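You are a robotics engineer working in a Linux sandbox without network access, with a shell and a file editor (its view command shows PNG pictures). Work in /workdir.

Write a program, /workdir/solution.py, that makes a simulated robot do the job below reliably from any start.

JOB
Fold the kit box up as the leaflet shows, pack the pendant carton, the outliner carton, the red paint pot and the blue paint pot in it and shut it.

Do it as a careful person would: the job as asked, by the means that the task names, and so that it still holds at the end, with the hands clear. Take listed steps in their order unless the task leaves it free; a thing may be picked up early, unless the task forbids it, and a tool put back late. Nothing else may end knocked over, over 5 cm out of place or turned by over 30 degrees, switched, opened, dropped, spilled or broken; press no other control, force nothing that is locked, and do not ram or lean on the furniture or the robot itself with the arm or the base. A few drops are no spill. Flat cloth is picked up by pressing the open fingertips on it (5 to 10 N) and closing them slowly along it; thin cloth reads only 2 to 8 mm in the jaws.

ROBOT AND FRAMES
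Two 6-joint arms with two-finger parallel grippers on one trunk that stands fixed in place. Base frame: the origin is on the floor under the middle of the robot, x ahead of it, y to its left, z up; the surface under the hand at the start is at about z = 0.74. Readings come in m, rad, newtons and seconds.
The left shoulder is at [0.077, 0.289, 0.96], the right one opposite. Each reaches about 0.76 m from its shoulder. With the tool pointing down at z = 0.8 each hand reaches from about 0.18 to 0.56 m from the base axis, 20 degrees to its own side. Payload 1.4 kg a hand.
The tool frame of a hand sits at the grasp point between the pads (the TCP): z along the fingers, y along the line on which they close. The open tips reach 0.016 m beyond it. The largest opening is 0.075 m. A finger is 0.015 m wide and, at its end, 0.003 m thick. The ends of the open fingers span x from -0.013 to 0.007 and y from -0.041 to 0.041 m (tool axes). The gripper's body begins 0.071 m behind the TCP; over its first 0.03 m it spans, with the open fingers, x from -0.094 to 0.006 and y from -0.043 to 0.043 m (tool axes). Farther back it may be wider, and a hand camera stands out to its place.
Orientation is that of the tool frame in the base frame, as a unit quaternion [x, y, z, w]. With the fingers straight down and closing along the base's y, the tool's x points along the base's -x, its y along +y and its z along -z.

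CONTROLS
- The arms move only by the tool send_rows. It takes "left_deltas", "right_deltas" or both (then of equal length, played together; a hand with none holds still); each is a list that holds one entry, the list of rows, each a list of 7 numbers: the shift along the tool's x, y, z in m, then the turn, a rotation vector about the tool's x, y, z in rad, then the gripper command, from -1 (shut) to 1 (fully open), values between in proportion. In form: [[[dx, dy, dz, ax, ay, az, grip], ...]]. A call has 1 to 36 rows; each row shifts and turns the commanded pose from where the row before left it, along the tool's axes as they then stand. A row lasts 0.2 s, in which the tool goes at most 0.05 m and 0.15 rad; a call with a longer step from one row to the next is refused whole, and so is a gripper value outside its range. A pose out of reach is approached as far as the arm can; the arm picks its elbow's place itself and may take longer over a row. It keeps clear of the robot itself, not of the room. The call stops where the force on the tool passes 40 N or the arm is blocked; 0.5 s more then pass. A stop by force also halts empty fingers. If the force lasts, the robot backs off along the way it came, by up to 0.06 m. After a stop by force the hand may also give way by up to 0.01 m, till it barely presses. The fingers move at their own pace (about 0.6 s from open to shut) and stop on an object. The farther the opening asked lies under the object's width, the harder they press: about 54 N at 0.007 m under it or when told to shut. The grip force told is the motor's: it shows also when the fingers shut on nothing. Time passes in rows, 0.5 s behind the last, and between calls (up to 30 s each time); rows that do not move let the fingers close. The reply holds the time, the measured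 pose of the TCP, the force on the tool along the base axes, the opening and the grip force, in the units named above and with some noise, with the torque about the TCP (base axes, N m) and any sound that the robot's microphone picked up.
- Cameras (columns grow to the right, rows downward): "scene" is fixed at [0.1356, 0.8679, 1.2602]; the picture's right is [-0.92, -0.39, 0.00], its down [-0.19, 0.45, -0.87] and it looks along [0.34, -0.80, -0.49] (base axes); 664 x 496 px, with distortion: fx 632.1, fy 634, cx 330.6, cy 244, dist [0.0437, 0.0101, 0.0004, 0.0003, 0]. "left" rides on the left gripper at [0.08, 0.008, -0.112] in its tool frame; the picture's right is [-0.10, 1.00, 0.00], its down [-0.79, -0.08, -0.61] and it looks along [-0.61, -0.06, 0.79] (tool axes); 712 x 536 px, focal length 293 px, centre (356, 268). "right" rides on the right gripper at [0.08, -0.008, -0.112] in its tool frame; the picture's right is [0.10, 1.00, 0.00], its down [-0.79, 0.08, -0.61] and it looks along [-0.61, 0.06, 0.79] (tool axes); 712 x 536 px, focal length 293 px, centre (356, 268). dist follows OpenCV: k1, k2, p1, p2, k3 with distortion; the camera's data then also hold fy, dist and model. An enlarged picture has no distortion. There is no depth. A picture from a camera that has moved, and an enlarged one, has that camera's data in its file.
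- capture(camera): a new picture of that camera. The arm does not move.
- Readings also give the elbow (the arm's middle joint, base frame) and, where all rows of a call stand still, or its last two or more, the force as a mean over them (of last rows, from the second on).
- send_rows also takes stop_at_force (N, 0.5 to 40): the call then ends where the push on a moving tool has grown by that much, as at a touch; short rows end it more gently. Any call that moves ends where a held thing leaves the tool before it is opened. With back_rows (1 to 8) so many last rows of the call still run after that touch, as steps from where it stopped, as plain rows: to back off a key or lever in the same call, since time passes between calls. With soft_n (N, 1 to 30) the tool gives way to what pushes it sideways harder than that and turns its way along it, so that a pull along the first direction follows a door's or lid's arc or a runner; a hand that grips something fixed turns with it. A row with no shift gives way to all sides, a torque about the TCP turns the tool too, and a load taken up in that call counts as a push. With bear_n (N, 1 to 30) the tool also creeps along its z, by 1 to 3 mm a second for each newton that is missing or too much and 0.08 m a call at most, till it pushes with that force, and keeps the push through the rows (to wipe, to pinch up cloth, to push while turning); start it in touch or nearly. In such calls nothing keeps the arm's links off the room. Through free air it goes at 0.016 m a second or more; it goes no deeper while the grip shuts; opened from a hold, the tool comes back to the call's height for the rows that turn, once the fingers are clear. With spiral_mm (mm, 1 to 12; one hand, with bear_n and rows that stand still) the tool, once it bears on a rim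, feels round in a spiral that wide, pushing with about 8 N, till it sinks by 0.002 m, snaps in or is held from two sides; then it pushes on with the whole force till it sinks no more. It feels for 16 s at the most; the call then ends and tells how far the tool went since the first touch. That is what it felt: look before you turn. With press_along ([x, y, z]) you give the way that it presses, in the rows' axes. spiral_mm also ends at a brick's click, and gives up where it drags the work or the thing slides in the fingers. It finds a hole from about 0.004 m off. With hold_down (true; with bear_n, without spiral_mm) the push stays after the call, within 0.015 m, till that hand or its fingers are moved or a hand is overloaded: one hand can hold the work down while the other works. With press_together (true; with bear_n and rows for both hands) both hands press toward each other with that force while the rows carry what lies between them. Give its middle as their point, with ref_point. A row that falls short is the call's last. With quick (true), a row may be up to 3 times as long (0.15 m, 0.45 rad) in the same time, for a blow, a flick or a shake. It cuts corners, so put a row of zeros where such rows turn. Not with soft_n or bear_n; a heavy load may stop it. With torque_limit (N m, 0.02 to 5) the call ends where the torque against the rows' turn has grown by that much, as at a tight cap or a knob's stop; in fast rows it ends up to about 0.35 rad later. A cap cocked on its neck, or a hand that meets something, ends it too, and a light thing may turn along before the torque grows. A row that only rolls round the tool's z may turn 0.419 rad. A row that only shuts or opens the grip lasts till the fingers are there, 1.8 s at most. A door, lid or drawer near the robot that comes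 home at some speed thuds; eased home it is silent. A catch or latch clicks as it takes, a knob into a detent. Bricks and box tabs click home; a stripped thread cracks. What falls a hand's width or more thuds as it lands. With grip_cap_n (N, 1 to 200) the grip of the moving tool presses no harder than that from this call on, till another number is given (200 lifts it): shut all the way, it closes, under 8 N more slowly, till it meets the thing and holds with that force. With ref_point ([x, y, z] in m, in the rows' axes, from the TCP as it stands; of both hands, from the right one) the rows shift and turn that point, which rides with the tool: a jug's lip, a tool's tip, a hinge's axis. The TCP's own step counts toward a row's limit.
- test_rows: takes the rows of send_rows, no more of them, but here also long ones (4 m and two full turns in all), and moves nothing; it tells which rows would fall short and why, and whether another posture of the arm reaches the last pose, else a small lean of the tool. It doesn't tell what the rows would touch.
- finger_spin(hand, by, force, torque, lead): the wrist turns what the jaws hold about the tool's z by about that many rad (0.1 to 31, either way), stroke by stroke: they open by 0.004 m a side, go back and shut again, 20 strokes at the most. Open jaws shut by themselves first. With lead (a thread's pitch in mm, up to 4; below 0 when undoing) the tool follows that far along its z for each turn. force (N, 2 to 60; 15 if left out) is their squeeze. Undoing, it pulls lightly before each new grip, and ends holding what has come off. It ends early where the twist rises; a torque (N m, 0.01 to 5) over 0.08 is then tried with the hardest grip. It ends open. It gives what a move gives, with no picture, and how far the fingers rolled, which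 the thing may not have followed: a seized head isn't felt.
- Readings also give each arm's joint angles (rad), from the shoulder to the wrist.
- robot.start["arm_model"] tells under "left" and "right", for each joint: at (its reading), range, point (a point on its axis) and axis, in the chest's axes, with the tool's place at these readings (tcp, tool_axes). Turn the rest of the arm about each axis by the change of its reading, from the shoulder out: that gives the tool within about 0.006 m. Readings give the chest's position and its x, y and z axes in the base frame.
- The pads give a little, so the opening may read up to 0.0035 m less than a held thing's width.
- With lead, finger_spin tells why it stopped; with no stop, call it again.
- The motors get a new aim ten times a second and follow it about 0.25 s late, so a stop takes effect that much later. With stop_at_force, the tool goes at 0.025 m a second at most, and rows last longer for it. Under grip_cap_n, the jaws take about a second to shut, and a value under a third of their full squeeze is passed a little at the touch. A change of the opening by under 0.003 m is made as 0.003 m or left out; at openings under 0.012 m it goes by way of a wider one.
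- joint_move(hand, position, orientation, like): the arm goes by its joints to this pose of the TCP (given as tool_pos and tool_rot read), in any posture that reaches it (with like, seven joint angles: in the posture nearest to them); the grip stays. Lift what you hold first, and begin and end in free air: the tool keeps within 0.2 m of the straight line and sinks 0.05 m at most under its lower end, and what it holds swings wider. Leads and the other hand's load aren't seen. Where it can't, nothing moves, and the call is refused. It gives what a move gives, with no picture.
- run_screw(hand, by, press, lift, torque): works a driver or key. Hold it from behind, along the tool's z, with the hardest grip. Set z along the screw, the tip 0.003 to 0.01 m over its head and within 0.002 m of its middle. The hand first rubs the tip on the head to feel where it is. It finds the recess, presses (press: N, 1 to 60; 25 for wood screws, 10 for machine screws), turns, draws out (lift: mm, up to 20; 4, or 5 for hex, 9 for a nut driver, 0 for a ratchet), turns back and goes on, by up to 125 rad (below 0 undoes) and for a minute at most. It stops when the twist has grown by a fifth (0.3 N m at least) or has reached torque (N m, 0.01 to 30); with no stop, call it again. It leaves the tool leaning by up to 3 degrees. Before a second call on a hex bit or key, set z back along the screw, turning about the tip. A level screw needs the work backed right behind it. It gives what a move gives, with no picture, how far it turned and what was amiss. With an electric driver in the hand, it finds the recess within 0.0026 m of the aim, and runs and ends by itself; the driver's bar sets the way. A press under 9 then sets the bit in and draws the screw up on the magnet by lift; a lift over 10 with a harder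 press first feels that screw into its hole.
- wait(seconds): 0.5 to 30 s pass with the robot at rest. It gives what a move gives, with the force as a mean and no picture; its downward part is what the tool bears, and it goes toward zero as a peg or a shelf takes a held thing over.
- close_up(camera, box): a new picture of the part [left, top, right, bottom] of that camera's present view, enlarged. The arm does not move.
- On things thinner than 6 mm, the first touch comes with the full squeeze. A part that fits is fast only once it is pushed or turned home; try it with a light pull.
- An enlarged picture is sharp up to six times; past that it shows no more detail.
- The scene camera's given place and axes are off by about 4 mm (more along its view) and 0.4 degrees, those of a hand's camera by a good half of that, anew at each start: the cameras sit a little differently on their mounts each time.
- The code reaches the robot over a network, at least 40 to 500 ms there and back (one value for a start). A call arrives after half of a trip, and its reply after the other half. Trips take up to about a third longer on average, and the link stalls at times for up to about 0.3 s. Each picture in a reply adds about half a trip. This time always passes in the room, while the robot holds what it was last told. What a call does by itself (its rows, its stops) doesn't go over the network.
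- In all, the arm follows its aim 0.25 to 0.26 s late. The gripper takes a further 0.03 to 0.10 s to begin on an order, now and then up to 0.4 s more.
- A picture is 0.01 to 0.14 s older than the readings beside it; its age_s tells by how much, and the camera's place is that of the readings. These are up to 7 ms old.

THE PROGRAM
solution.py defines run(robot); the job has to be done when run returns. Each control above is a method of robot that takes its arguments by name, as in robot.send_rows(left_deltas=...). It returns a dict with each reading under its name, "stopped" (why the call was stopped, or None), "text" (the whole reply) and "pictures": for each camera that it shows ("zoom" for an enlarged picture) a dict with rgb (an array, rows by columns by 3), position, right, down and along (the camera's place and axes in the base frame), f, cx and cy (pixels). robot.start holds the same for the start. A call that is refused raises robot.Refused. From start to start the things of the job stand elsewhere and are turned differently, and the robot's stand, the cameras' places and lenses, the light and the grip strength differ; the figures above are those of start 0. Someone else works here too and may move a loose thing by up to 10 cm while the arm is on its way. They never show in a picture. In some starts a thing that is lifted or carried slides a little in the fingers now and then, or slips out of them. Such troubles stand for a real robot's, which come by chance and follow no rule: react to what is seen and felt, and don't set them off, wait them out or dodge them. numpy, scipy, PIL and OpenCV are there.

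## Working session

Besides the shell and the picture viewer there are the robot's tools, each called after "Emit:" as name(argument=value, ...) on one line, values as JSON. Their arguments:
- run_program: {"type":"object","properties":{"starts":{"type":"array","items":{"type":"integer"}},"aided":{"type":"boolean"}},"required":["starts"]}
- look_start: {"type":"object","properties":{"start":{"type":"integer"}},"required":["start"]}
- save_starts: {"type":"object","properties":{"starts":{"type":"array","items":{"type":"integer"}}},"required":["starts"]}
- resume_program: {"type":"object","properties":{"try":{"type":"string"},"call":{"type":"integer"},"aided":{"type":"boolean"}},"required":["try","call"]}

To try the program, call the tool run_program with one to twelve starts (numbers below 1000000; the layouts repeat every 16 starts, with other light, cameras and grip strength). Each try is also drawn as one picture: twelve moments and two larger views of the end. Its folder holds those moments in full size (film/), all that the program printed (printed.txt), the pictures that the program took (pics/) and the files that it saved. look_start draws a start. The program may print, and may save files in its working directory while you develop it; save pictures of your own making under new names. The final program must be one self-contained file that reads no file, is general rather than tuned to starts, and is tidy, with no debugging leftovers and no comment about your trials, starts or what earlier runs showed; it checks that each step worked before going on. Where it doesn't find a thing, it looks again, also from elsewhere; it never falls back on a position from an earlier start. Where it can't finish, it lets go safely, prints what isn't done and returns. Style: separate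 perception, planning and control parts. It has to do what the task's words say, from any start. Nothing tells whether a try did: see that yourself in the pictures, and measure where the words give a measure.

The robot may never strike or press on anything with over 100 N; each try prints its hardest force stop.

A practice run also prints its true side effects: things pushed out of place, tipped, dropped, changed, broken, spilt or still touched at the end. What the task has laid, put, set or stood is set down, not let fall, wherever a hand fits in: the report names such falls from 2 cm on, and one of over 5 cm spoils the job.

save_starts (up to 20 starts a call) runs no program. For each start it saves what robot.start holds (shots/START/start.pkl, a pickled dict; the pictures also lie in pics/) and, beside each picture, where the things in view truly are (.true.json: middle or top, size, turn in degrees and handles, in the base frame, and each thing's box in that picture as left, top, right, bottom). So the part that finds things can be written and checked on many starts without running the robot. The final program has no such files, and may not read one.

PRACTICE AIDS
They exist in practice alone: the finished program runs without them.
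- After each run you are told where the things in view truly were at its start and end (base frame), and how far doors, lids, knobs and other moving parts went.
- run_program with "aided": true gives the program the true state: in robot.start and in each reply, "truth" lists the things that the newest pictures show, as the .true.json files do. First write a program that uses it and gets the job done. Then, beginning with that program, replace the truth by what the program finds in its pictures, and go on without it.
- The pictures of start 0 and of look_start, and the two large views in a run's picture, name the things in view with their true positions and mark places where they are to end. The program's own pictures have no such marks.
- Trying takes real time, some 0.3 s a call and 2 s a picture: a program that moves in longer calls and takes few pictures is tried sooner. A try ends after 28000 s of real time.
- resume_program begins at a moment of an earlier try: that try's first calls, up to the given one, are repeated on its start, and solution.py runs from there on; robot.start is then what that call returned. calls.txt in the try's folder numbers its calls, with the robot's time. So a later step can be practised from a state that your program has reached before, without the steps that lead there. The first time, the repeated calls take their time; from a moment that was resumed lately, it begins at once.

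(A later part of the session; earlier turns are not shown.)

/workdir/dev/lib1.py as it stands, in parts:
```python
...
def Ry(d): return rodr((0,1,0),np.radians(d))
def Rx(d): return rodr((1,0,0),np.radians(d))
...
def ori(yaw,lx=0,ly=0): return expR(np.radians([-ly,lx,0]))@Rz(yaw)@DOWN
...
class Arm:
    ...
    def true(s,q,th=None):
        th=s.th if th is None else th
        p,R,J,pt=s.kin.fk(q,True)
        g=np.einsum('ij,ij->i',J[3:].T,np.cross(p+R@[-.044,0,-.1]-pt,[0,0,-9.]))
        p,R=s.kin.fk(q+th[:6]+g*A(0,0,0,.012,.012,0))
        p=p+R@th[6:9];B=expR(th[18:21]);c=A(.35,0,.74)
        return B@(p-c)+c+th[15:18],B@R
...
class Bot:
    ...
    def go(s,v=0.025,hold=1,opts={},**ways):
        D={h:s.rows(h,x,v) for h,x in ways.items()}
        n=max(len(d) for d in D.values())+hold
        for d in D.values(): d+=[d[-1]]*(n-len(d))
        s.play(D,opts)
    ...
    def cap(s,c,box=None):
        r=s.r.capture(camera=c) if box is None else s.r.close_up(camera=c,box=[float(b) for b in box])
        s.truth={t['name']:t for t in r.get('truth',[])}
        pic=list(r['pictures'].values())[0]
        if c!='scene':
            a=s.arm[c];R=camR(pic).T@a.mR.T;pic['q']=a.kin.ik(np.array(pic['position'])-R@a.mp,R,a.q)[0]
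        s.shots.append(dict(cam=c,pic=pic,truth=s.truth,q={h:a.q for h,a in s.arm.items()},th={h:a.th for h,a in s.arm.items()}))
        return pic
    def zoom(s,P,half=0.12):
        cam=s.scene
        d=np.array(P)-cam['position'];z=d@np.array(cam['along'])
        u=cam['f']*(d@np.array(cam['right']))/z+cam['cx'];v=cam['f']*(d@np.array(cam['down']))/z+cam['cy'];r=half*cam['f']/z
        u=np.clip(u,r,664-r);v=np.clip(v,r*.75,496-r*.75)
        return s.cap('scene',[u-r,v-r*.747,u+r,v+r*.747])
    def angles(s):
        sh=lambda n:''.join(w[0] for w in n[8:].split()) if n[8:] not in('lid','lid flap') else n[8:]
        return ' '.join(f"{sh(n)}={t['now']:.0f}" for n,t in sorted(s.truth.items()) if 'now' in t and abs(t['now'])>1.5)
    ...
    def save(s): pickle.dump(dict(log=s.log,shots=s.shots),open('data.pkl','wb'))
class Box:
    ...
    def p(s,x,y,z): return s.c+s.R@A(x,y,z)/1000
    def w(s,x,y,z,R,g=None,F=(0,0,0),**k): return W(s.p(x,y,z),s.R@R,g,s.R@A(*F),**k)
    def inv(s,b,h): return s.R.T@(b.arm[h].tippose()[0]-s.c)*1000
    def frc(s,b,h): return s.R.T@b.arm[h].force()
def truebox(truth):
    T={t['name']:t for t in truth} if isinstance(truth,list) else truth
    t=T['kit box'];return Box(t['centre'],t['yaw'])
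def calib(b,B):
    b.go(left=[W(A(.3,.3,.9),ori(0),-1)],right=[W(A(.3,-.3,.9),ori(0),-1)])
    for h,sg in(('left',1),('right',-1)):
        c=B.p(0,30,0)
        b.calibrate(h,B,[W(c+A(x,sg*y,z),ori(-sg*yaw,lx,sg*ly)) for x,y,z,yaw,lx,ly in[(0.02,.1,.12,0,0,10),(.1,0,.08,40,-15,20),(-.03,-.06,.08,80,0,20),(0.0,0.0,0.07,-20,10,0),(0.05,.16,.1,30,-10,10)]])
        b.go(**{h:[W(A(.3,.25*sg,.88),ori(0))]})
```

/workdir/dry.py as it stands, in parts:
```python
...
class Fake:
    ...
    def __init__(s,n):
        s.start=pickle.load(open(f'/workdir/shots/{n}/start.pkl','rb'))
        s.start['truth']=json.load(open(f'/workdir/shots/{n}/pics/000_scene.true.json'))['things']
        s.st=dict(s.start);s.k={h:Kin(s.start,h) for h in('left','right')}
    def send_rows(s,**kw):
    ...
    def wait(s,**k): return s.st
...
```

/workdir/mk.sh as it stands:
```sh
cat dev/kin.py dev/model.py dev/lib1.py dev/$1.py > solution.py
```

Emit:
run_program(starts=[9], aided=true)

```text
start 9: the program ran to its end; ended at 80 s after 43 calls; force stops 0; side effects: kit box is still touched; picture: runs/010_start9/film.png
truly, at the start (base frame, m): kit box middle [0.352, 0.036, 0.741], turned 2.0 degrees; pendant carton middle [0.513, -0.124, 0.75], turned -108.0 degrees; kit box inside top [0.352, 0.038, 0.743], turned 2.0 degrees; outliner carton middle [0.46, -0.248, 0.75], turned 120.0 degrees; red paint pot middle [0.482, -0.34, 0.752], turned 46.0 degrees; blue paint pot middle [0.301, -0.224, 0.752], turned -71.0 degrees; kit box left side middle [0.249, 0.033, 0.741], turned to -0.0 degrees (shut 90.0, open 0.0); kit box left front ear middle [0.252, -0.075, 0.741], turned to -0.0 degrees (shut 90.0, open 0.0); kit box front wall middle [0.355, -0.072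, 0.741], turned to -0.0 degrees (shut 90.0, open 0.0); kit box left back ear middle [0.246, 0.14, 0.741], turned to 0.0 degrees (shut 90.0, open 0.0); kit box back wall middle [0.348, 0.144, 0.741], turned to -0.0 degrees (shut 90.0, open 0.0); kit box wall top middle [0.356, -0.102, 0.741], turned to -0.0 degrees (shut 90.0, open 0.0); kit box inner wall middle [0.357, -0.132, 0.741], turned to -0.0 degrees (shut 90.0, open 0.0); kit box right side middle [0.455, 0.039, 0.741], turned to -0.0 degrees (shut 90.0, open 0.0); kit box right front ear middle [0.458, -0.068, 0.741], turned to -0.0 degrees (shut 90.0, open 0.0); kit box right back ear middle [0.451, 0.147, 0.741], turned to 0.0 degrees (shut 90.0, open 0.0)
truly, at the end (base frame, m): kit box middle [0.347, 0.035, 0.741], turned 0.0 degrees; pendant carton middle [0.513, -0.124, 0.75], turned -108.0 degrees; kit box inside top [0.347, 0.036, 0.743], turned 0.0 degrees; outliner carton middle [0.46, -0.248, 0.75], turned 120.0 degrees; red paint pot middle [0.482, -0.34, 0.752], turned 46.0 degrees; blue paint pot middle [0.301, -0.224, 0.752], turned -71.0 degrees; kit box back wall middle [0.347, 0.143, 0.741], turned to 0.1 degrees (shut 90.0, open 0.0); kit box right side middle [0.451, 0.035, 0.742], turned to 0.0 degrees (shut 90.0, open 0.0); kit box left back ear middle [0.244, 0.142, 0.742], turned to 0.1 degrees (shut 90.0, open 0.0); kit box right front ear middle [0.451, -0.073, 0.742], turned to -0.0 degrees (shut 90.0, open 0.0); kit box left side middle [0.244, 0.034, 0.742], turned to 0.1 degrees (shut 90.0, open 0.0); kit box right back ear middle [0.45, 0.142, 0.742], turned to 0.1 degrees (shut 90.0, open 0.0); kit box lid middle [0.347, 0.246, 0.742], turned to -0.1 degrees (shut 90.0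, open 0.0); kit box left lid wing middle [0.255, 0.249, 0.742], turned to 0.0 degrees (shut 90.0, open 0.0); kit box front wall middle [0.348, -0.074, 0.742], turned to 0.0 degrees (shut 90.0, open 0.0); kit box wall top middle [0.348, -0.104, 0.742], turned to -0.0 degrees (shut 90.0, open 0.0)
truly, parts that move: kit box left side turns from 90 (shut) to 0 (open) degrees: -0 at the start, -0 to 0.1 on the way, 0.1 at the end; kit box left front ear turns from 90 (shut) to 0 (open) degrees: -0 at the start, -0 to -0 on the way, -0 at the end; kit box front wall turns from 90 (shut) to 0 (open) degrees: -0 at the start, -0 to -0 on the way, 0 at the end; kit box left back ear turns from 90 (shut) to 0 (open) degrees: 0 at the start, 0 to 0.1 on the way, 0.1 at the end; kit box back wall turns from 90 (shut) to 0 (open) degrees: -0 at the start, -0 to 0.1 on the way, 0.1 at the end; kit box wall top turns from 90 (shut) to 0 (open) degrees: -0 at the start, -0 to -0 on the way, -0 at the end; kit box inner wall turns from 90 (shut) to 0 (open) degrees: -0 at the start, -0 to -0 on the way, -0 at the end; kit box right side turns from 90 (shut) to 0 (open) degrees: -0 at the start, -0 to 0.1 on the way, 0 at the end
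 [143.2 -52.2  12.5] [-0.1  0.  -0.1] 
[-19.9  66.8   9.7]
 [144.6 -52.    3.4] [ 0.   0.2 -2.4] 
[-22.   69.5  -1.2]
 [139.2 -51.6   3.7] [-5.3  0.4 -3.4] 
10 [132.3 -52.3   5.1] [-4.2  0.2  1.3] 
25 [ 95.4 -54.6   7.6] [0.2 0.3 3.8] 
45 [ 90.2 -55.6  20.3] [0.1 0.3 2.1] 
70 [ 80.8 -54.1  31.5] [-0.1 -0.1  1.6] 
90 [ 75.8 -52.3  33.9] [ 0.3 -0.   1.5] 
rel [131.3 -51.3  50.2] [-0.1  0.3 -1.5] 
wait [131.3 -51.3  50.2] [-0.1  0.3 -1.5]
```

```bash
cd /workdir; python3 - <<'E'
import glob,cv2,numpy as np
fs=sorted(glob.glob('runs/010*/pics/*right.png'))[6:12]
ims=[cv2.resize(cv2.imread(f)[140:320,236:476],(600,450),interpolation=cv2.INTER_CUBIC) for f in fs]
cv2.imwrite('/tmp/m.png',np.vstack([np.hstack(ims[:3]),np.hstack(ims[3:])]))
E
```

```text
(no output)
```

View /tmp/m.png

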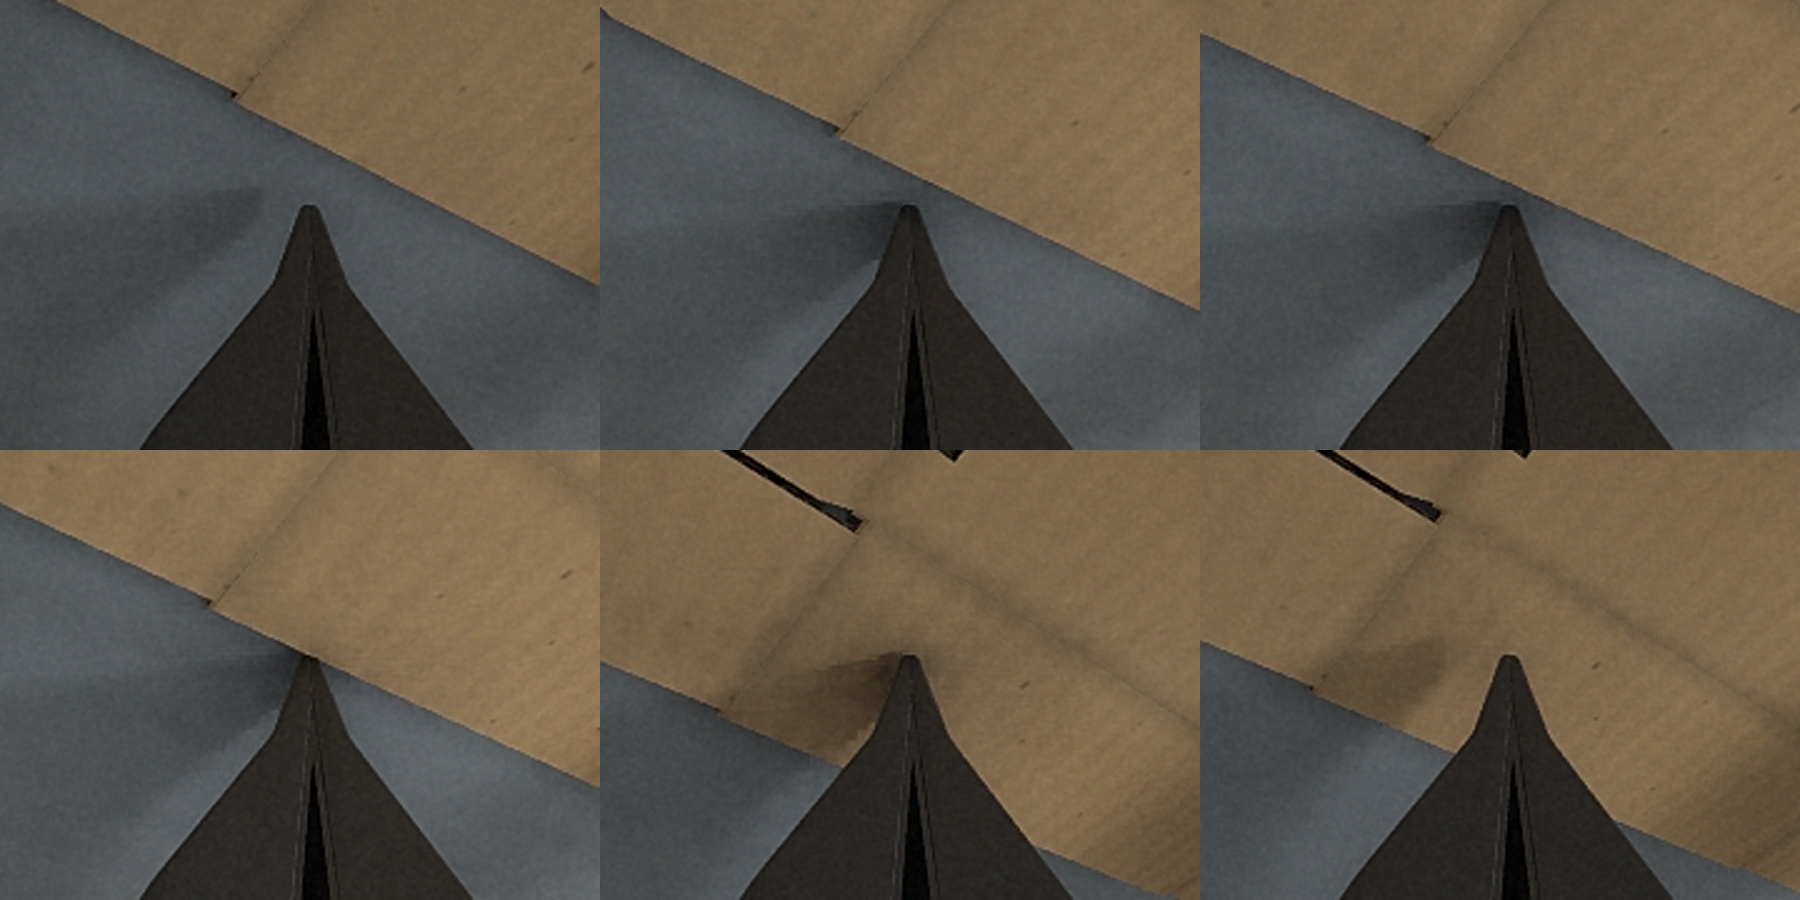

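```bash
cd /workdir; cat > dev/e5.py <<'E'
def run(robot):
    b=Bot(robot);B=truebox(robot.start['truth']);calib(b,B)
    RL=ori(-30,-10,25);y=-30
    def look(t=''):
        b.cap('right');print(t,B.inv(b,'right'),B.frc(b,'right'),b.angles(),b.truth['kit box']['centre'][:2],b.truth['kit box']['yaw'])
    b.go(left=[B.w(-20,65,40,RL),B.w(-20,65,10,RL),B.w(-20,65,3,RL,v=.004),B.w(-20,65,3,RL,F=(0,0,-22))])
    for phi,f in((8,4),(20,4),(8,8),(20,8)):
        RR=Rx(25)@Ry(phi)@ori(90);B=truebox(b.truth) if 'kit box' in b.truth else B
        b.go(right=[B.w(140,y,40,RR,1,tip=(.004,-.0375,.0155)),B.w(140,y,10,RR),B.w(138,y,0,RR,v=.004),B.w(138,y,0,RR,F=(0,0,-1.5))]);look(f'{phi} {f} down')
        b.go(right=[B.w(130,y,0,RR,F=(-2,0,-1)),B.w(130,y,0,RR,F=(-f,0,-1)),B.w(130,y,0,RR,F=(-f,0,0))],v=0.004);look()
        for z in (2,5,10):
            b.go(right=[B.w(130,y,z,RR,F=(-f,0,1),n=3)],v=0.003);look(z)
        if b.truth['kit box right side']['now']>2: break
        b.go(right=[B.w(130,y,20,RR)])
    def arc(a,r=53,f=3): return B.w(76.5+r*np.cos(np.radians(a)),y,r*np.sin(np.radians(a)),RR,F=(-f*np.cos(np.radians(a))-.5,0,1 if a<30 else 0))
    for a,r in ((25,53),(45,50),(70,45),(90,42)):
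        b.go(right=[arc(a,r)],v=0.005);look(a)
    b.go(right=[B.w(105,y,45,RR),B.w(105,y,75,RR)],v=0.01);look('rel')
    robot.wait(seconds=20);look('wait')
    b.save()
E
./mk.sh e5; python3 - <<'E'
s=open('dry.py').read()
s=s.replace("'shots/{n}/pics/000_scene.true.json'))['things']","XX")
s=s.replace("        s.st=dict(s.start)","        s.start['truth']=[t for c in('scene','left','right') for t in json.load(open(f'/workdir/shots/{n}/pics/000_{c}.true.json'))['things']]\n        s.st=dict(s.start)")
open('dry.py','w').write(s)
E
python3 dry.py 9 2>&1 | tail -3
```

```text
  File "<string>", line 193, in go
  File "<string>", line 185, in rows
RuntimeError: unreach right [493.   10.9 780. ] [ 31.1  90.6  -5.3 101.8  58.9 -67.4]
```

Emit:
run_program(starts=[9], aided=true)

```text
start 9: the program crashed; ended at 58 s after 35 calls; force stops 0; side effects: kit box is still touched; picture: runs/011_start9/film.png
truly, at the start (base frame, m): kit box middle [0.352, 0.036, 0.741], turned 2.0 degrees; pendant carton middle [0.513, -0.124, 0.75], turned -108.0 degrees; kit box inside top [0.352, 0.038, 0.743], turned 2.0 degrees; outliner carton middle [0.46, -0.248, 0.75], turned 120.0 degrees; red paint pot middle [0.482, -0.34, 0.752], turned 46.0 degrees; blue paint pot middle [0.301, -0.224, 0.752], turned -71.0 degrees; kit box left side middle [0.249, 0.033, 0.741], turned to -0.0 degrees (shut 90.0, open 0.0); kit box left front ear middle [0.252, -0.075, 0.741], turned to -0.0 degrees (shut 90.0, open 0.0); kit box front wall middle [0.355, -0.072, 0.741], turned to -0.0 degrees (shut 90.0, open 0.0); kit box left back ear middle [0.246, 0.14, 0.741], turned to 0.0 degrees (shut 90.0, open 0.0); kit box back wall middle [0.348, 0.144, 0.741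], turned to -0.0 degrees (shut 90.0, open 0.0); kit box wall top middle [0.356, -0.102, 0.741], turned to -0.0 degrees (shut 90.0, open 0.0); kit box inner wall middle [0.357, -0.132, 0.741], turned to -0.0 degrees (shut 90.0, open 0.0); kit box right side middle [0.455, 0.039, 0.741], turned to -0.0 degrees (shut 90.0, open 0.0); kit box right front ear middle [0.458, -0.068, 0.741], turned to -0.0 degrees (shut 90.0, open 0.0); kit box right back ear middle [0.451, 0.147, 0.741], turned to 0.0 degrees (shut 90.0, open 0.0)
truly, at the end (base frame, m): kit box middle [0.352, 0.036, 0.741], turned 2.0 degrees; pendant carton middle [0.513, -0.124, 0.75], turned -108.0 degrees; kit box inside top [0.352, 0.038, 0.743], turned 2.0 degrees; outliner carton middle [0.46, -0.248, 0.75], turned 120.0 degrees; red paint pot middle [0.482, -0.34, 0.752], turned 46.0 degrees; blue paint pot middle [0.301, -0.224, 0.752], turned -71.0 degrees; kit box back wall middle [0.348, 0.144, 0.741], turned to 0.2 degrees (shut 90.0, open 0.0); kit box right side middle [0.455, 0.039, 0.742], turned to 1.4 degrees (shut 90.0, open 0.0); kit box right front ear middle [0.458, -0.068, 0.742], turned to -0.0 degrees (shut 90.0, open 0.0); kit box left back ear middle [0.245, 0.14, 0.742], turned to 0.1 degrees (shut 90.0, open 0.0); kit box left side middle [0.249, 0.033, 0.742], turned to 0.2 degrees (shut 90.0, open 0.0); kit box front wall middle [0.355, -0.072, 0.742], turned to -0.0 degrees (shut 90.0, open 0.0); kit box right back ear middle [0.451, 0.147, 0.742], turned to 0.1 degrees (shut 90.0, open 0.0); kit box lid middle [0.345, 0.247, 0.742], turned to -0.1 degrees (shut 90.0, open 0.0); kit box wall top middle [0.356, -0.102, 0.742], turned to -0.0 degrees (shut 90.0, open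 0.0); kit box left lid wing middle [0.253, 0.248, 0.742], turned to 0.0 degrees (shut 90.0, open 0.0)
truly, parts that move: kit box left side turns from 90 (shut) to 0 (open) degrees: -0 at the start, -0 to 0.2 on the way, 0.2 at the end; kit box left front ear turns from 90 (shut) to 0 (open) degrees: -0 at the start, -0 to -0 on the way, -0 at the end; kit box front wall turns from 90 (shut) to 0 (open) degrees: -0 at the start, -0 to -0 on the way, -0 at the end; kit box left back ear turns from 90 (shut) to 0 (open) degrees: 0 at the start, 0 to 0.1 on the way, 0.1 at the end; kit box back wall turns from 90 (shut) to 0 (open) degrees: -0 at the start, -0 to 0.2 on the way, 0.2 at the end; kit box wall top turns from 90 (shut) to 0 (open) degrees: -0 at the start, -0 to -0 on the way, -0 at the end; kit box inner wall turns from 90 (shut) to 0 (open) degrees: -0 at the start, -0 to -0 on the way, -0 at the end; kit box right side turns from 90 (shut) to 0 (open) degrees: -0 at the start, -0 to 1.4 on the way, 1.4 at the end
8 4 down [138.7 -31.9   1.7] [ 0.3  0.4 -1.9]  [0.352, 0.036] 2.0
 [132.8 -32.    2.1] [-3.8  0.5 -1.5]  [0.352, 0.036] 2.0
2 [128.2 -31.5   3.2] [-3.1  0.5 -0.8]  [0.352, 0.036] 2.0
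5 [128.2 -31.5   3.2] [-3.4  0.3  0. ]  [0.352, 0.036] 2.0
10 [128.1 -31.5   4.1] [-3.8 -0.1  1.4]  [0.352, 0.036] 2.0
Traceback (most recent call last):
  File "solution.py", line 278, in run
    b.go(right=[B.w(140,y,40,RR,1,tip=(.004,-.0375,.0155)),B.w(140,y,10,RR),B.w(138,y,0,RR,v=.004),B.w(138,y,0,RR,F=(0,0,-1.5))]);look(f'{phi} {f} down')
    ~~~~^^^^^^^^^^^^^^^^^^^^^^^^^^^^^^^^^^^^^^^^^^^^^^^^^^^^^^^^^^^^^^^^^^^^^^^^^^^^^^^^^^^^^^^^^^^^^^^^^^^^^^^^^^^^^^^^^^^^^^^^^
  File "solution.py", line 193, in go
    D={h:s.rows(h,x,v) for h,x in ways.items()}
         ~~~~~~^^^^^^^
  File "solution.py", line 185, in rows
    if np.linalg.norm(a.tippose(q)[0]-(p+(p1-p)*i/n))>1e-3: s.save();raise RuntimeError(f'unreach {h} {p1*1000} {np.degrees(q)}')
                                                                     ^^^^^^^^^^^^^^^^^^^^^^^^^^^^^^^^^^^^^^^^^^^^^^^^^^^^^^^^^^^^
RuntimeError: unreach right [493.   10.9 780. ] [ 31.3  92.2  -8.3 104.4  58.8 -66.6]
```

```bash
cd /workdir; cat > dev/e5.py <<'E'
def run(robot):
    b=Bot(robot);B=truebox(robot.start['truth']);calib(b,B)
    RL=ori(-30,-10,25);y=-30
    def look(t='',c='right'):
        b.cap(c);print(t,B.inv(b,'right'),B.frc(b,'right'),b.angles(),b.truth['kit box']['centre'][:2],b.truth['kit box']['yaw'])
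    b.go(left=[B.w(-30,65,40,RL),B.w(-30,65,10,RL),B.w(-30,65,3,RL,v=.004),B.w(-30,65,3,RL,F=(0,0,-22))])
    phi,f=8,4
    RR=Rx(25)@Ry(phi)@ori(90)
    b.go(right=[B.w(140,y,40,RR,1,tip=(.004,-.0375,.0155)),B.w(140,y,10,RR),B.w(138,y,0,RR,v=.004),B.w(138,y,0,RR,F=(0,0,-1.5))])
    b.go(right=[B.w(130,y,0,RR,F=(-2,0,-1)),B.w(130,y,0,RR,F=(-f,0,-1)),B.w(130,y,0,RR,F=(-f,0,0))],v=0.004);look()
    for z in (10,14,18,24):
        b.go(right=[B.w(129,y,z,RR,F=(-f,0,1),n=3)],v=0.003);look(z)
    def arc(a,r=53,f=2): return B.w(76.5+r*np.cos(np.radians(a)),y,r*np.sin(np.radians(a)),RR,F=(-f*np.cos(np.radians(a))-1,0,1 if a<50 else 0))
    b.go(right=[arc(45,50)],v=0.005);look(45)
    b.go(right=[B.w(105,y,25,RR,-1,F=(-1,0,0)) if 0 else arc(70,40)],v=0.005);look(70)
    b.go(right=[arc(90,35)],v=0.005);look(90)
    b.go(right=[B.w(125,y,35,RR)],v=0.01);look('rel')
    robot.wait(seconds=20);look('wait')
    b.zoom(B.p(0,0,0),.2)
    b.save()
E
./mk.sh e5; python3 dry.py 9 2>&1 | tail -3
```

```text
dry ok
```

Emit:
run_program(starts=[9], aided=true)

```text
start 9: the program ran to its end; ended at 86 s after 46 calls; force stops 0; side effects: kit box is still touched; picture: runs/012_start9/film.png
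truly, at the start (base frame, m): kit box middle [0.352, 0.036, 0.741], turned 2.0 degrees; pendant carton middle [0.513, -0.124, 0.75], turned -108.0 degrees; kit box inside top [0.352, 0.038, 0.743], turned 2.0 degrees; outliner carton middle [0.46, -0.248, 0.75], turned 120.0 degrees; red paint pot middle [0.482, -0.34, 0.752], turned 46.0 degrees; blue paint pot middle [0.301, -0.224, 0.752], turned -71.0 degrees; kit box left side middle [0.249, 0.033, 0.741], turned to -0.0 degrees (shut 90.0, open 0.0); kit box left front ear middle [0.252, -0.075, 0.741], turned to -0.0 degrees (shut 90.0, open 0.0); kit box front wall middle [0.355, -0.072, 0.741], turned to -0.0 degrees (shut 90.0, open 0.0); kit box left back ear middle [0.246, 0.14, 0.741], turned to 0.0 degrees (shut 90.0, open 0.0); kit box back wall middle [0.348, 0.144, 0.741], turned to -0.0 degrees (shut 90.0, open 0.0); kit box wall top middle [0.356, -0.102, 0.741], turned to -0.0 degrees (shut 90.0, open 0.0); kit box inner wall middle [0.357, -0.132, 0.741], turned to -0.0 degrees (shut 90.0, open 0.0); kit box right side middle [0.455, 0.039, 0.741], turned to -0.0 degrees (shut 90.0, open 0.0); kit box right front ear middle [0.458, -0.068, 0.741], turned to -0.0 degrees (shut 90.0, open 0.0); kit box right back ear middle [0.451, 0.147, 0.741], turned to 0.0 degrees (shut 90.0, open 0.0)
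truly, at the end (base frame, m): kit box middle [0.349, 0.033, 0.741], turned 0.0 degrees; pendant carton middle [0.513, -0.124, 0.75], turned -108.0 degrees; kit box inside top [0.349, 0.035, 0.743], turned 0.0 degrees; outliner carton middle [0.46, -0.248, 0.75], turned 120.0 degrees; red paint pot middle [0.482, -0.34, 0.752], turned 46.0 degrees; blue paint pot middle [0.301, -0.224, 0.752], turned -71.0 degrees; kit box back wall middle [0.349, 0.141, 0.742], turned to 0.3 degrees (shut 90.0, open 0.0); kit box right side middle [0.452, 0.033, 0.742], turned to 0.0 degrees (shut 90.0, open 0.0); kit box left back ear middle [0.246, 0.141, 0.742], turned to 0.9 degrees (shut 90.0, open 0.0); kit box right front ear middle [0.451, -0.075, 0.742], turned to -0.1 degrees (shut 90.0, open 0.0); kit box left side middle [0.245, 0.034, 0.742], turned to 0.2 degrees (shut 90.0, open 0.0); kit box front wall middle [0.348, -0.075, 0.742], turned to -0.0 degrees (shut 90.0, open 0.0); kit box lid middle [0.349, 0.244, 0.742], turned to -0.4 degrees (shut 90.0, open 0.0); kit box right back ear middle [0.452, 0.14, 0.742], turned to 0.2 degrees (shut 90.0, open 0.0); kit box left lid wing middle [0.257, 0.248, 0.742], turned to 0.0 degrees (shut 90.0, open 0.0); kit box wall top middle [0.348, -0.105, 0.742], turned to -0.0 degrees (shut 90.0, open 0.0)
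truly, parts that move: kit box left side turns from 90 (shut) to 0 (open) degrees: -0 at the start, -0 to 0.2 on the way, 0.2 at the end; kit box left front ear turns from 90 (shut) to 0 (open) degrees: -0 at the start, -0 to -0 on the way, -0 at the end; kit box front wall turns from 90 (shut) to 0 (open) degrees: -0 at the start, -0 to -0 on the way, -0 at the end; kit box left back ear turns from 90 (shut) to 0 (open) degrees: 0 at the start, 0 to 0.9 on the way, 0.9 at the end; kit box back wall turns from 90 (shut) to 0 (open) degrees: -0 at the start, -0 to 0.3 on the way, 0.3 at the end; kit box wall top turns from 90 (shut) to 0 (open) degrees: -0 at the start, -0 to -0 on the way, -0 at the end; kit box inner wall turns from 90 (shut) to 0 (open) degrees: -0 at the start, -0 to -0 on the way, -0 at the end; kit box right side turns from 90 (shut) to 0 (open) degrees: -0 at the start, -0 to 8 on the way, 0 at the end
  ! 14 left hand out of reach, approached as far as the arm can row 21 (row 21: the arm would meet the robot's body; short by 0.007 m and 0.017 rad)
 [132.5 -31.6   2.3] [-3.7  0.5 -1.6]  [0.352, 0.036] 2.0
10 [127.9 -31.    3.6] [-3.9 -0.2  1.9]  [0.352, 0.036] 2.0
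14 [127.6 -31.2   7.3] [-3.7 -0.   1.6] rs=4 [0.352, 0.036] 2.0
18 [126.9 -31.6   9.6] [-3.8 -0.2  2.1] rs=6 [0.352, 0.036] 2.0
24 [125.4 -34.   11.5] [-4.  -0.1  3.4] rs=8 [0.35, 0.035] 1.0
45 [ 92.4 -33.2  24.8] [-0.2 -0.1  2.6]  [0.349, 0.033] 0.0
70 [ 73.  -33.   26.4] [ 0.  -0.3  2.2]  [0.349, 0.033] 0.0
90 [ 64.1 -33.6  24.6] [ 0.1 -0.4  2.1]  [0.349, 0.033] 0.0
rel [124.1 -31.1  37.6] [-0.  -0.1 -0.9]  [0.349, 0.033] 0.0
wait [124.1 -31.1  37.6] [-0.  -0.1 -0.9]  [0.349, 0.033] 0.0
```

```bash
cd /workdir; sed -i 's/(-.03,-.06,.08,80,0,20)/(0.0,-.03,.08,70,0,20)/' dev/lib1.py; cat > dev/e5.py <<'E'
def run(robot):
    b=Bot(robot);B=truebox(robot.start['truth']);calib(b,B)
    RL=ori(-30,-10,30);y=-10
    def look(t='',c='right'):
        b.cap(c);print(t,B.inv(b,'right'),B.frc(b,'right'),b.angles(),b.truth['kit box']['centre'][:2],b.truth['kit box']['yaw'])
    hold=lambda f:[B.w(-45,35,3,RL,F=(f,0,-22))]
    b.go(left=[B.w(-45,35,40,RL),B.w(-45,35,10,RL),B.w(-45,35,3,RL,v=.004),B.w(-45,35,3,RL,F=(0,0,-22))])
    phi,f=8,7
    RR=Rx(30)@Ry(phi)@ori(90)
    b.go(right=[B.w(140,y,40,RR,1,tip=(.004,-.0375,.0155)),B.w(140,y,10,RR),B.w(138,y,0,RR,v=.004),B.w(138,y,0,RR,F=(0,0,-1.5))])
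    b.go(right=[B.w(130,y,0,RR,F=(-2,0,-1)),B.w(130,y,0,RR,F=(-f,0,-1)),B.w(130,y,0,RR,F=(-f,0,0))],left=hold(3),v=0.004);look()
    def arc(a,r=53,f=7,u=2): return B.w(76.5+r*np.cos(np.radians(a)),y,r*np.sin(np.radians(a)),RR,F=(-f,0,u))
    for a,f,u in ((10,7,2),(20,7,2),(30,6,2),(45,4,2)):
        b.go(right=[arc(a,53,f,u)],v=0.003);look(a)
    b.go(right=[arc(70,45,2,0)],left=hold(0),v=0.005);look(70)
    b.go(right=[arc(90,38,2,0)],v=0.005);look(90)
    b.go(right=[B.w(125,y,35,RR)],v=0.01);look('rel')
    robot.wait(seconds=20);look('wait')
    b.zoom(B.p(0,0,0),.2)
    b.save()
E
./mk.sh e5; python3 dry.py 9 2>&1 | tail -3
```

```text
dry ok
```

Emit:
run_program(starts=[9], aided=true)

```text
start 9: the program ran to its end; ended at 84 s after 44 calls; force stops 0; side effects: kit box is still touched; picture: runs/013_start9/film.png
truly, at the start (base frame, m): kit box middle [0.352, 0.036, 0.741], turned 2.0 degrees; pendant carton middle [0.513, -0.124, 0.75], turned -108.0 degrees; kit box inside top [0.352, 0.038, 0.743], turned 2.0 degrees; outliner carton middle [0.46, -0.248, 0.75], turned 120.0 degrees; red paint pot middle [0.482, -0.34, 0.752], turned 46.0 degrees; blue paint pot middle [0.301, -0.224, 0.752], turned -71.0 degrees; kit box left side middle [0.249, 0.033, 0.741], turned to -0.0 degrees (shut 90.0, open 0.0); kit box left front ear middle [0.252, -0.075, 0.741], turned to -0.0 degrees (shut 90.0, open 0.0); kit box front wall middle [0.355, -0.072, 0.741], turned to -0.0 degrees (shut 90.0, open 0.0); kit box left back ear middle [0.246, 0.14, 0.741], turned to 0.0 degrees (shut 90.0, open 0.0); kit box back wall middle [0.348, 0.144, 0.741], turned to -0.0 degrees (shut 90.0, open 0.0); kit box wall top middle [0.356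, -0.102, 0.741], turned to -0.0 degrees (shut 90.0, open 0.0); kit box inner wall middle [0.357, -0.132, 0.741], turned to -0.0 degrees (shut 90.0, open 0.0); kit box right side middle [0.455, 0.039, 0.741], turned to -0.0 degrees (shut 90.0, open 0.0); kit box right front ear middle [0.458, -0.068, 0.741], turned to -0.0 degrees (shut 90.0, open 0.0); kit box right back ear middle [0.451, 0.147, 0.741], turned to 0.0 degrees (shut 90.0, open 0.0)
truly, at the end (base frame, m): kit box middle [0.349, 0.03, 0.741], turned -1.0 degrees; pendant carton middle [0.513, -0.124, 0.75], turned -108.0 degrees; kit box inside top [0.349, 0.032, 0.743], turned -1.0 degrees; outliner carton middle [0.46, -0.248, 0.75], turned 120.0 degrees; red paint pot middle [0.482, -0.34, 0.752], turned 46.0 degrees; blue paint pot middle [0.301, -0.224, 0.752], turned -71.0 degrees; kit box right side middle [0.452, 0.029, 0.742], turned to 0.0 degrees (shut 90.0, open 0.0); kit box left side middle [0.245, 0.032, 0.742], turned to 0.5 degrees (shut 90.0, open 0.0); kit box back wall middle [0.35, 0.139, 0.742], turned to 0.2 degrees (shut 90.0, open 0.0); kit box left back ear middle [0.247, 0.14, 0.742], turned to 0.1 degrees (shut 90.0, open 0.0); kit box right front ear middle [0.45, -0.079, 0.742], turned to -0.0 degrees (shut 90.0, open 0.0); kit box right back ear middle [0.453, 0.136, 0.742], turned to 0.1 degrees (shut 90.0, open 0.0); kit box front wall middle [0.347, -0.078, 0.742], turned to -0.0 degrees (shut 90.0, open 0.0); kit box left front ear middle [0.244, -0.075, 0.742], turned to -0.0 degrees (shut 90.0, open 0.0); kit box lid middle [0.352, 0.242, 0.742], turned to -0.2 degrees (shut 90.0, open 0.0); kit box wall top middle [0.346, -0.108, 0.742], turned to -0.0 degrees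 (shut 90.0, open 0.0)
truly, parts that move: kit box left side turns from 90 (shut) to 0 (open) degrees: -0 at the start, -0 to 0.6 on the way, 0.5 at the end; kit box left front ear turns from 90 (shut) to 0 (open) degrees: -0 at the start, -0 to -0 on the way, -0 at the end; kit box front wall turns from 90 (shut) to 0 (open) degrees: -0 at the start, -0 to -0 on the way, -0 at the end; kit box left back ear turns from 90 (shut) to 0 (open) degrees: 0 at the start, 0 to 0.1 on the way, 0.1 at the end; kit box back wall turns from 90 (shut) to 0 (open) degrees: -0 at the start, -0 to 0.2 on the way, 0.2 at the end; kit box wall top turns from 90 (shut) to 0 (open) degrees: -0 at the start, -0 to -0 on the way, -0 at the end; kit box inner wall turns from 90 (shut) to 0 (open) degrees: -0 at the start, -0 to -0 on the way, -0 at the end; kit box right side turns from 90 (shut) to 0 (open) degrees: -0 at the start, -0 to 12.1 on the way, 0 at the end
  ! 14 left hand out of reach, approached as far as the arm can row 18 (row 18: the arm would meet the robot's body; short by 0.004 m and 0.017 rad)
 [128.1 -12.4   2.1] [-6.6  0.5 -1.4]  [0.353, 0.034] 2.0
10 [127.5 -12.5   5.7] [-7.1 -0.   2.1] rs=3 [0.353, 0.034] 2.0
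20 [125.4 -15.9  10.1] [-7.4  0.2  3.3] rs=8 [0.351, 0.033] 1.0
30 [123.5 -19.5  14.9] [-6.6  0.7  3.9] rs=12 [0.349, 0.031] 0.0
45 [84.4 -8.8 27.4] [-0.4 -0.6  4.4]  [0.348, 0.031] -1.0
70 [ 72.1 -13.2  29.9] [ 0.1 -0.4  1.7]  [0.348, 0.031] -1.0
90 [ 59.2 -16.2  28.7] [-0.1  0.3  0. ]  [0.348, 0.03] -1.0
rel [124.7  -6.7  39.8] [ 0.5 -0.  -1.5]  [0.348, 0.03] -1.0
wait [124.7  -6.7  39.8] [ 0.5 -0.  -1.5]  [0.349, 0.03] -1.0
```

```bash
cd /workdir; ls; wc -l dev/*.py; cat mk.sh v.sh dry.py
```

```text
dev
dry.py
mk.sh
mont.py
ortho.py
pics
runs
shots
solution.py
start0
v.sh
   13 dev/e1.py
   15 dev/e2.py
   23 dev/e3.py
   14 dev/e4.py
   20 dev/e5.py
   32 dev/kin.py
   82 dev/lib0.py
  144 dev/lib1.py
   93 dev/model.py
  436 total
cat dev/kin.py dev/model.py dev/lib1.py dev/$1.py > solution.py
#!/bin/bash
# v.sh cols width first [count] : montage of the newest run's pictures
d=${RUN:-$(ls -d runs/* | tail -1)}
python3 mont.py $1 $2 $(ls $d/pics/*${PAT}*.png | tail -n +$3 | head -n ${4:-99})
"offline dry run of solution.py with a perfect robot (reach check only)"
import sys,pickle,json,runpy,os,numpy as np,io,contextlib
sys.path.insert(0,'/workdir/dev')
from kin import *
class Fake:
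    Refused=RuntimeError
    def __init__(s,n):
        s.start=pickle.load(open(f'/workdir/shots/{n}/start.pkl','rb'))
        s.start['truth']=json.load(open(f'/workdir/shots/{n}/pics/000_scene.true.json'))['things']
        s.start['truth']=[t for c in('scene','left','right') for t in json.load(open(f'/workdir/shots/{n}/pics/000_{c}.true.json'))['things']]
        s.st=dict(s.start);s.k={h:Kin(s.start,h) for h in('left','right')}
    def send_rows(s,**kw):
        s.st=dict(s.st)
        for h in s.k:
            p=np.array(s.st[h+'_tool_pos']);R=Rot.from_quat(s.st[h+'_tool_rot']).as_matrix();q=np.array(s.st[h+'_joint angles'])[IDX]
            for r in kw.get(h+'_deltas',[[]])[0]:
                p=p+R@r[:3];R=R@Rot.from_rotvec(r[3:6]).as_matrix();q,_=s.k[h].ik(p,R,q);s.st[h+'_opening']=(r[6]+1)*0.0375
            s.st[h+'_tool_pos']=list(p);s.st[h+'_tool_rot']=list(Rot.from_matrix(R).as_quat());s.st[h+'_joint angles']=list(np.insert(q,2,0))
        return s.st
    def wait(s,**k): return s.st
    def capture(s,**k): return s.st
    def close_up(s,**k): return s.st
os.chdir('/tmp')
with contextlib.redirect_stdout(io.StringIO()):
    G={};exec(open('/workdir/solution.py').read(),G);G['fit_flat']=lambda *a:(0,0,dict(n=0));G['run'](Fake(sys.argv[1]))
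print('dry ok')
```

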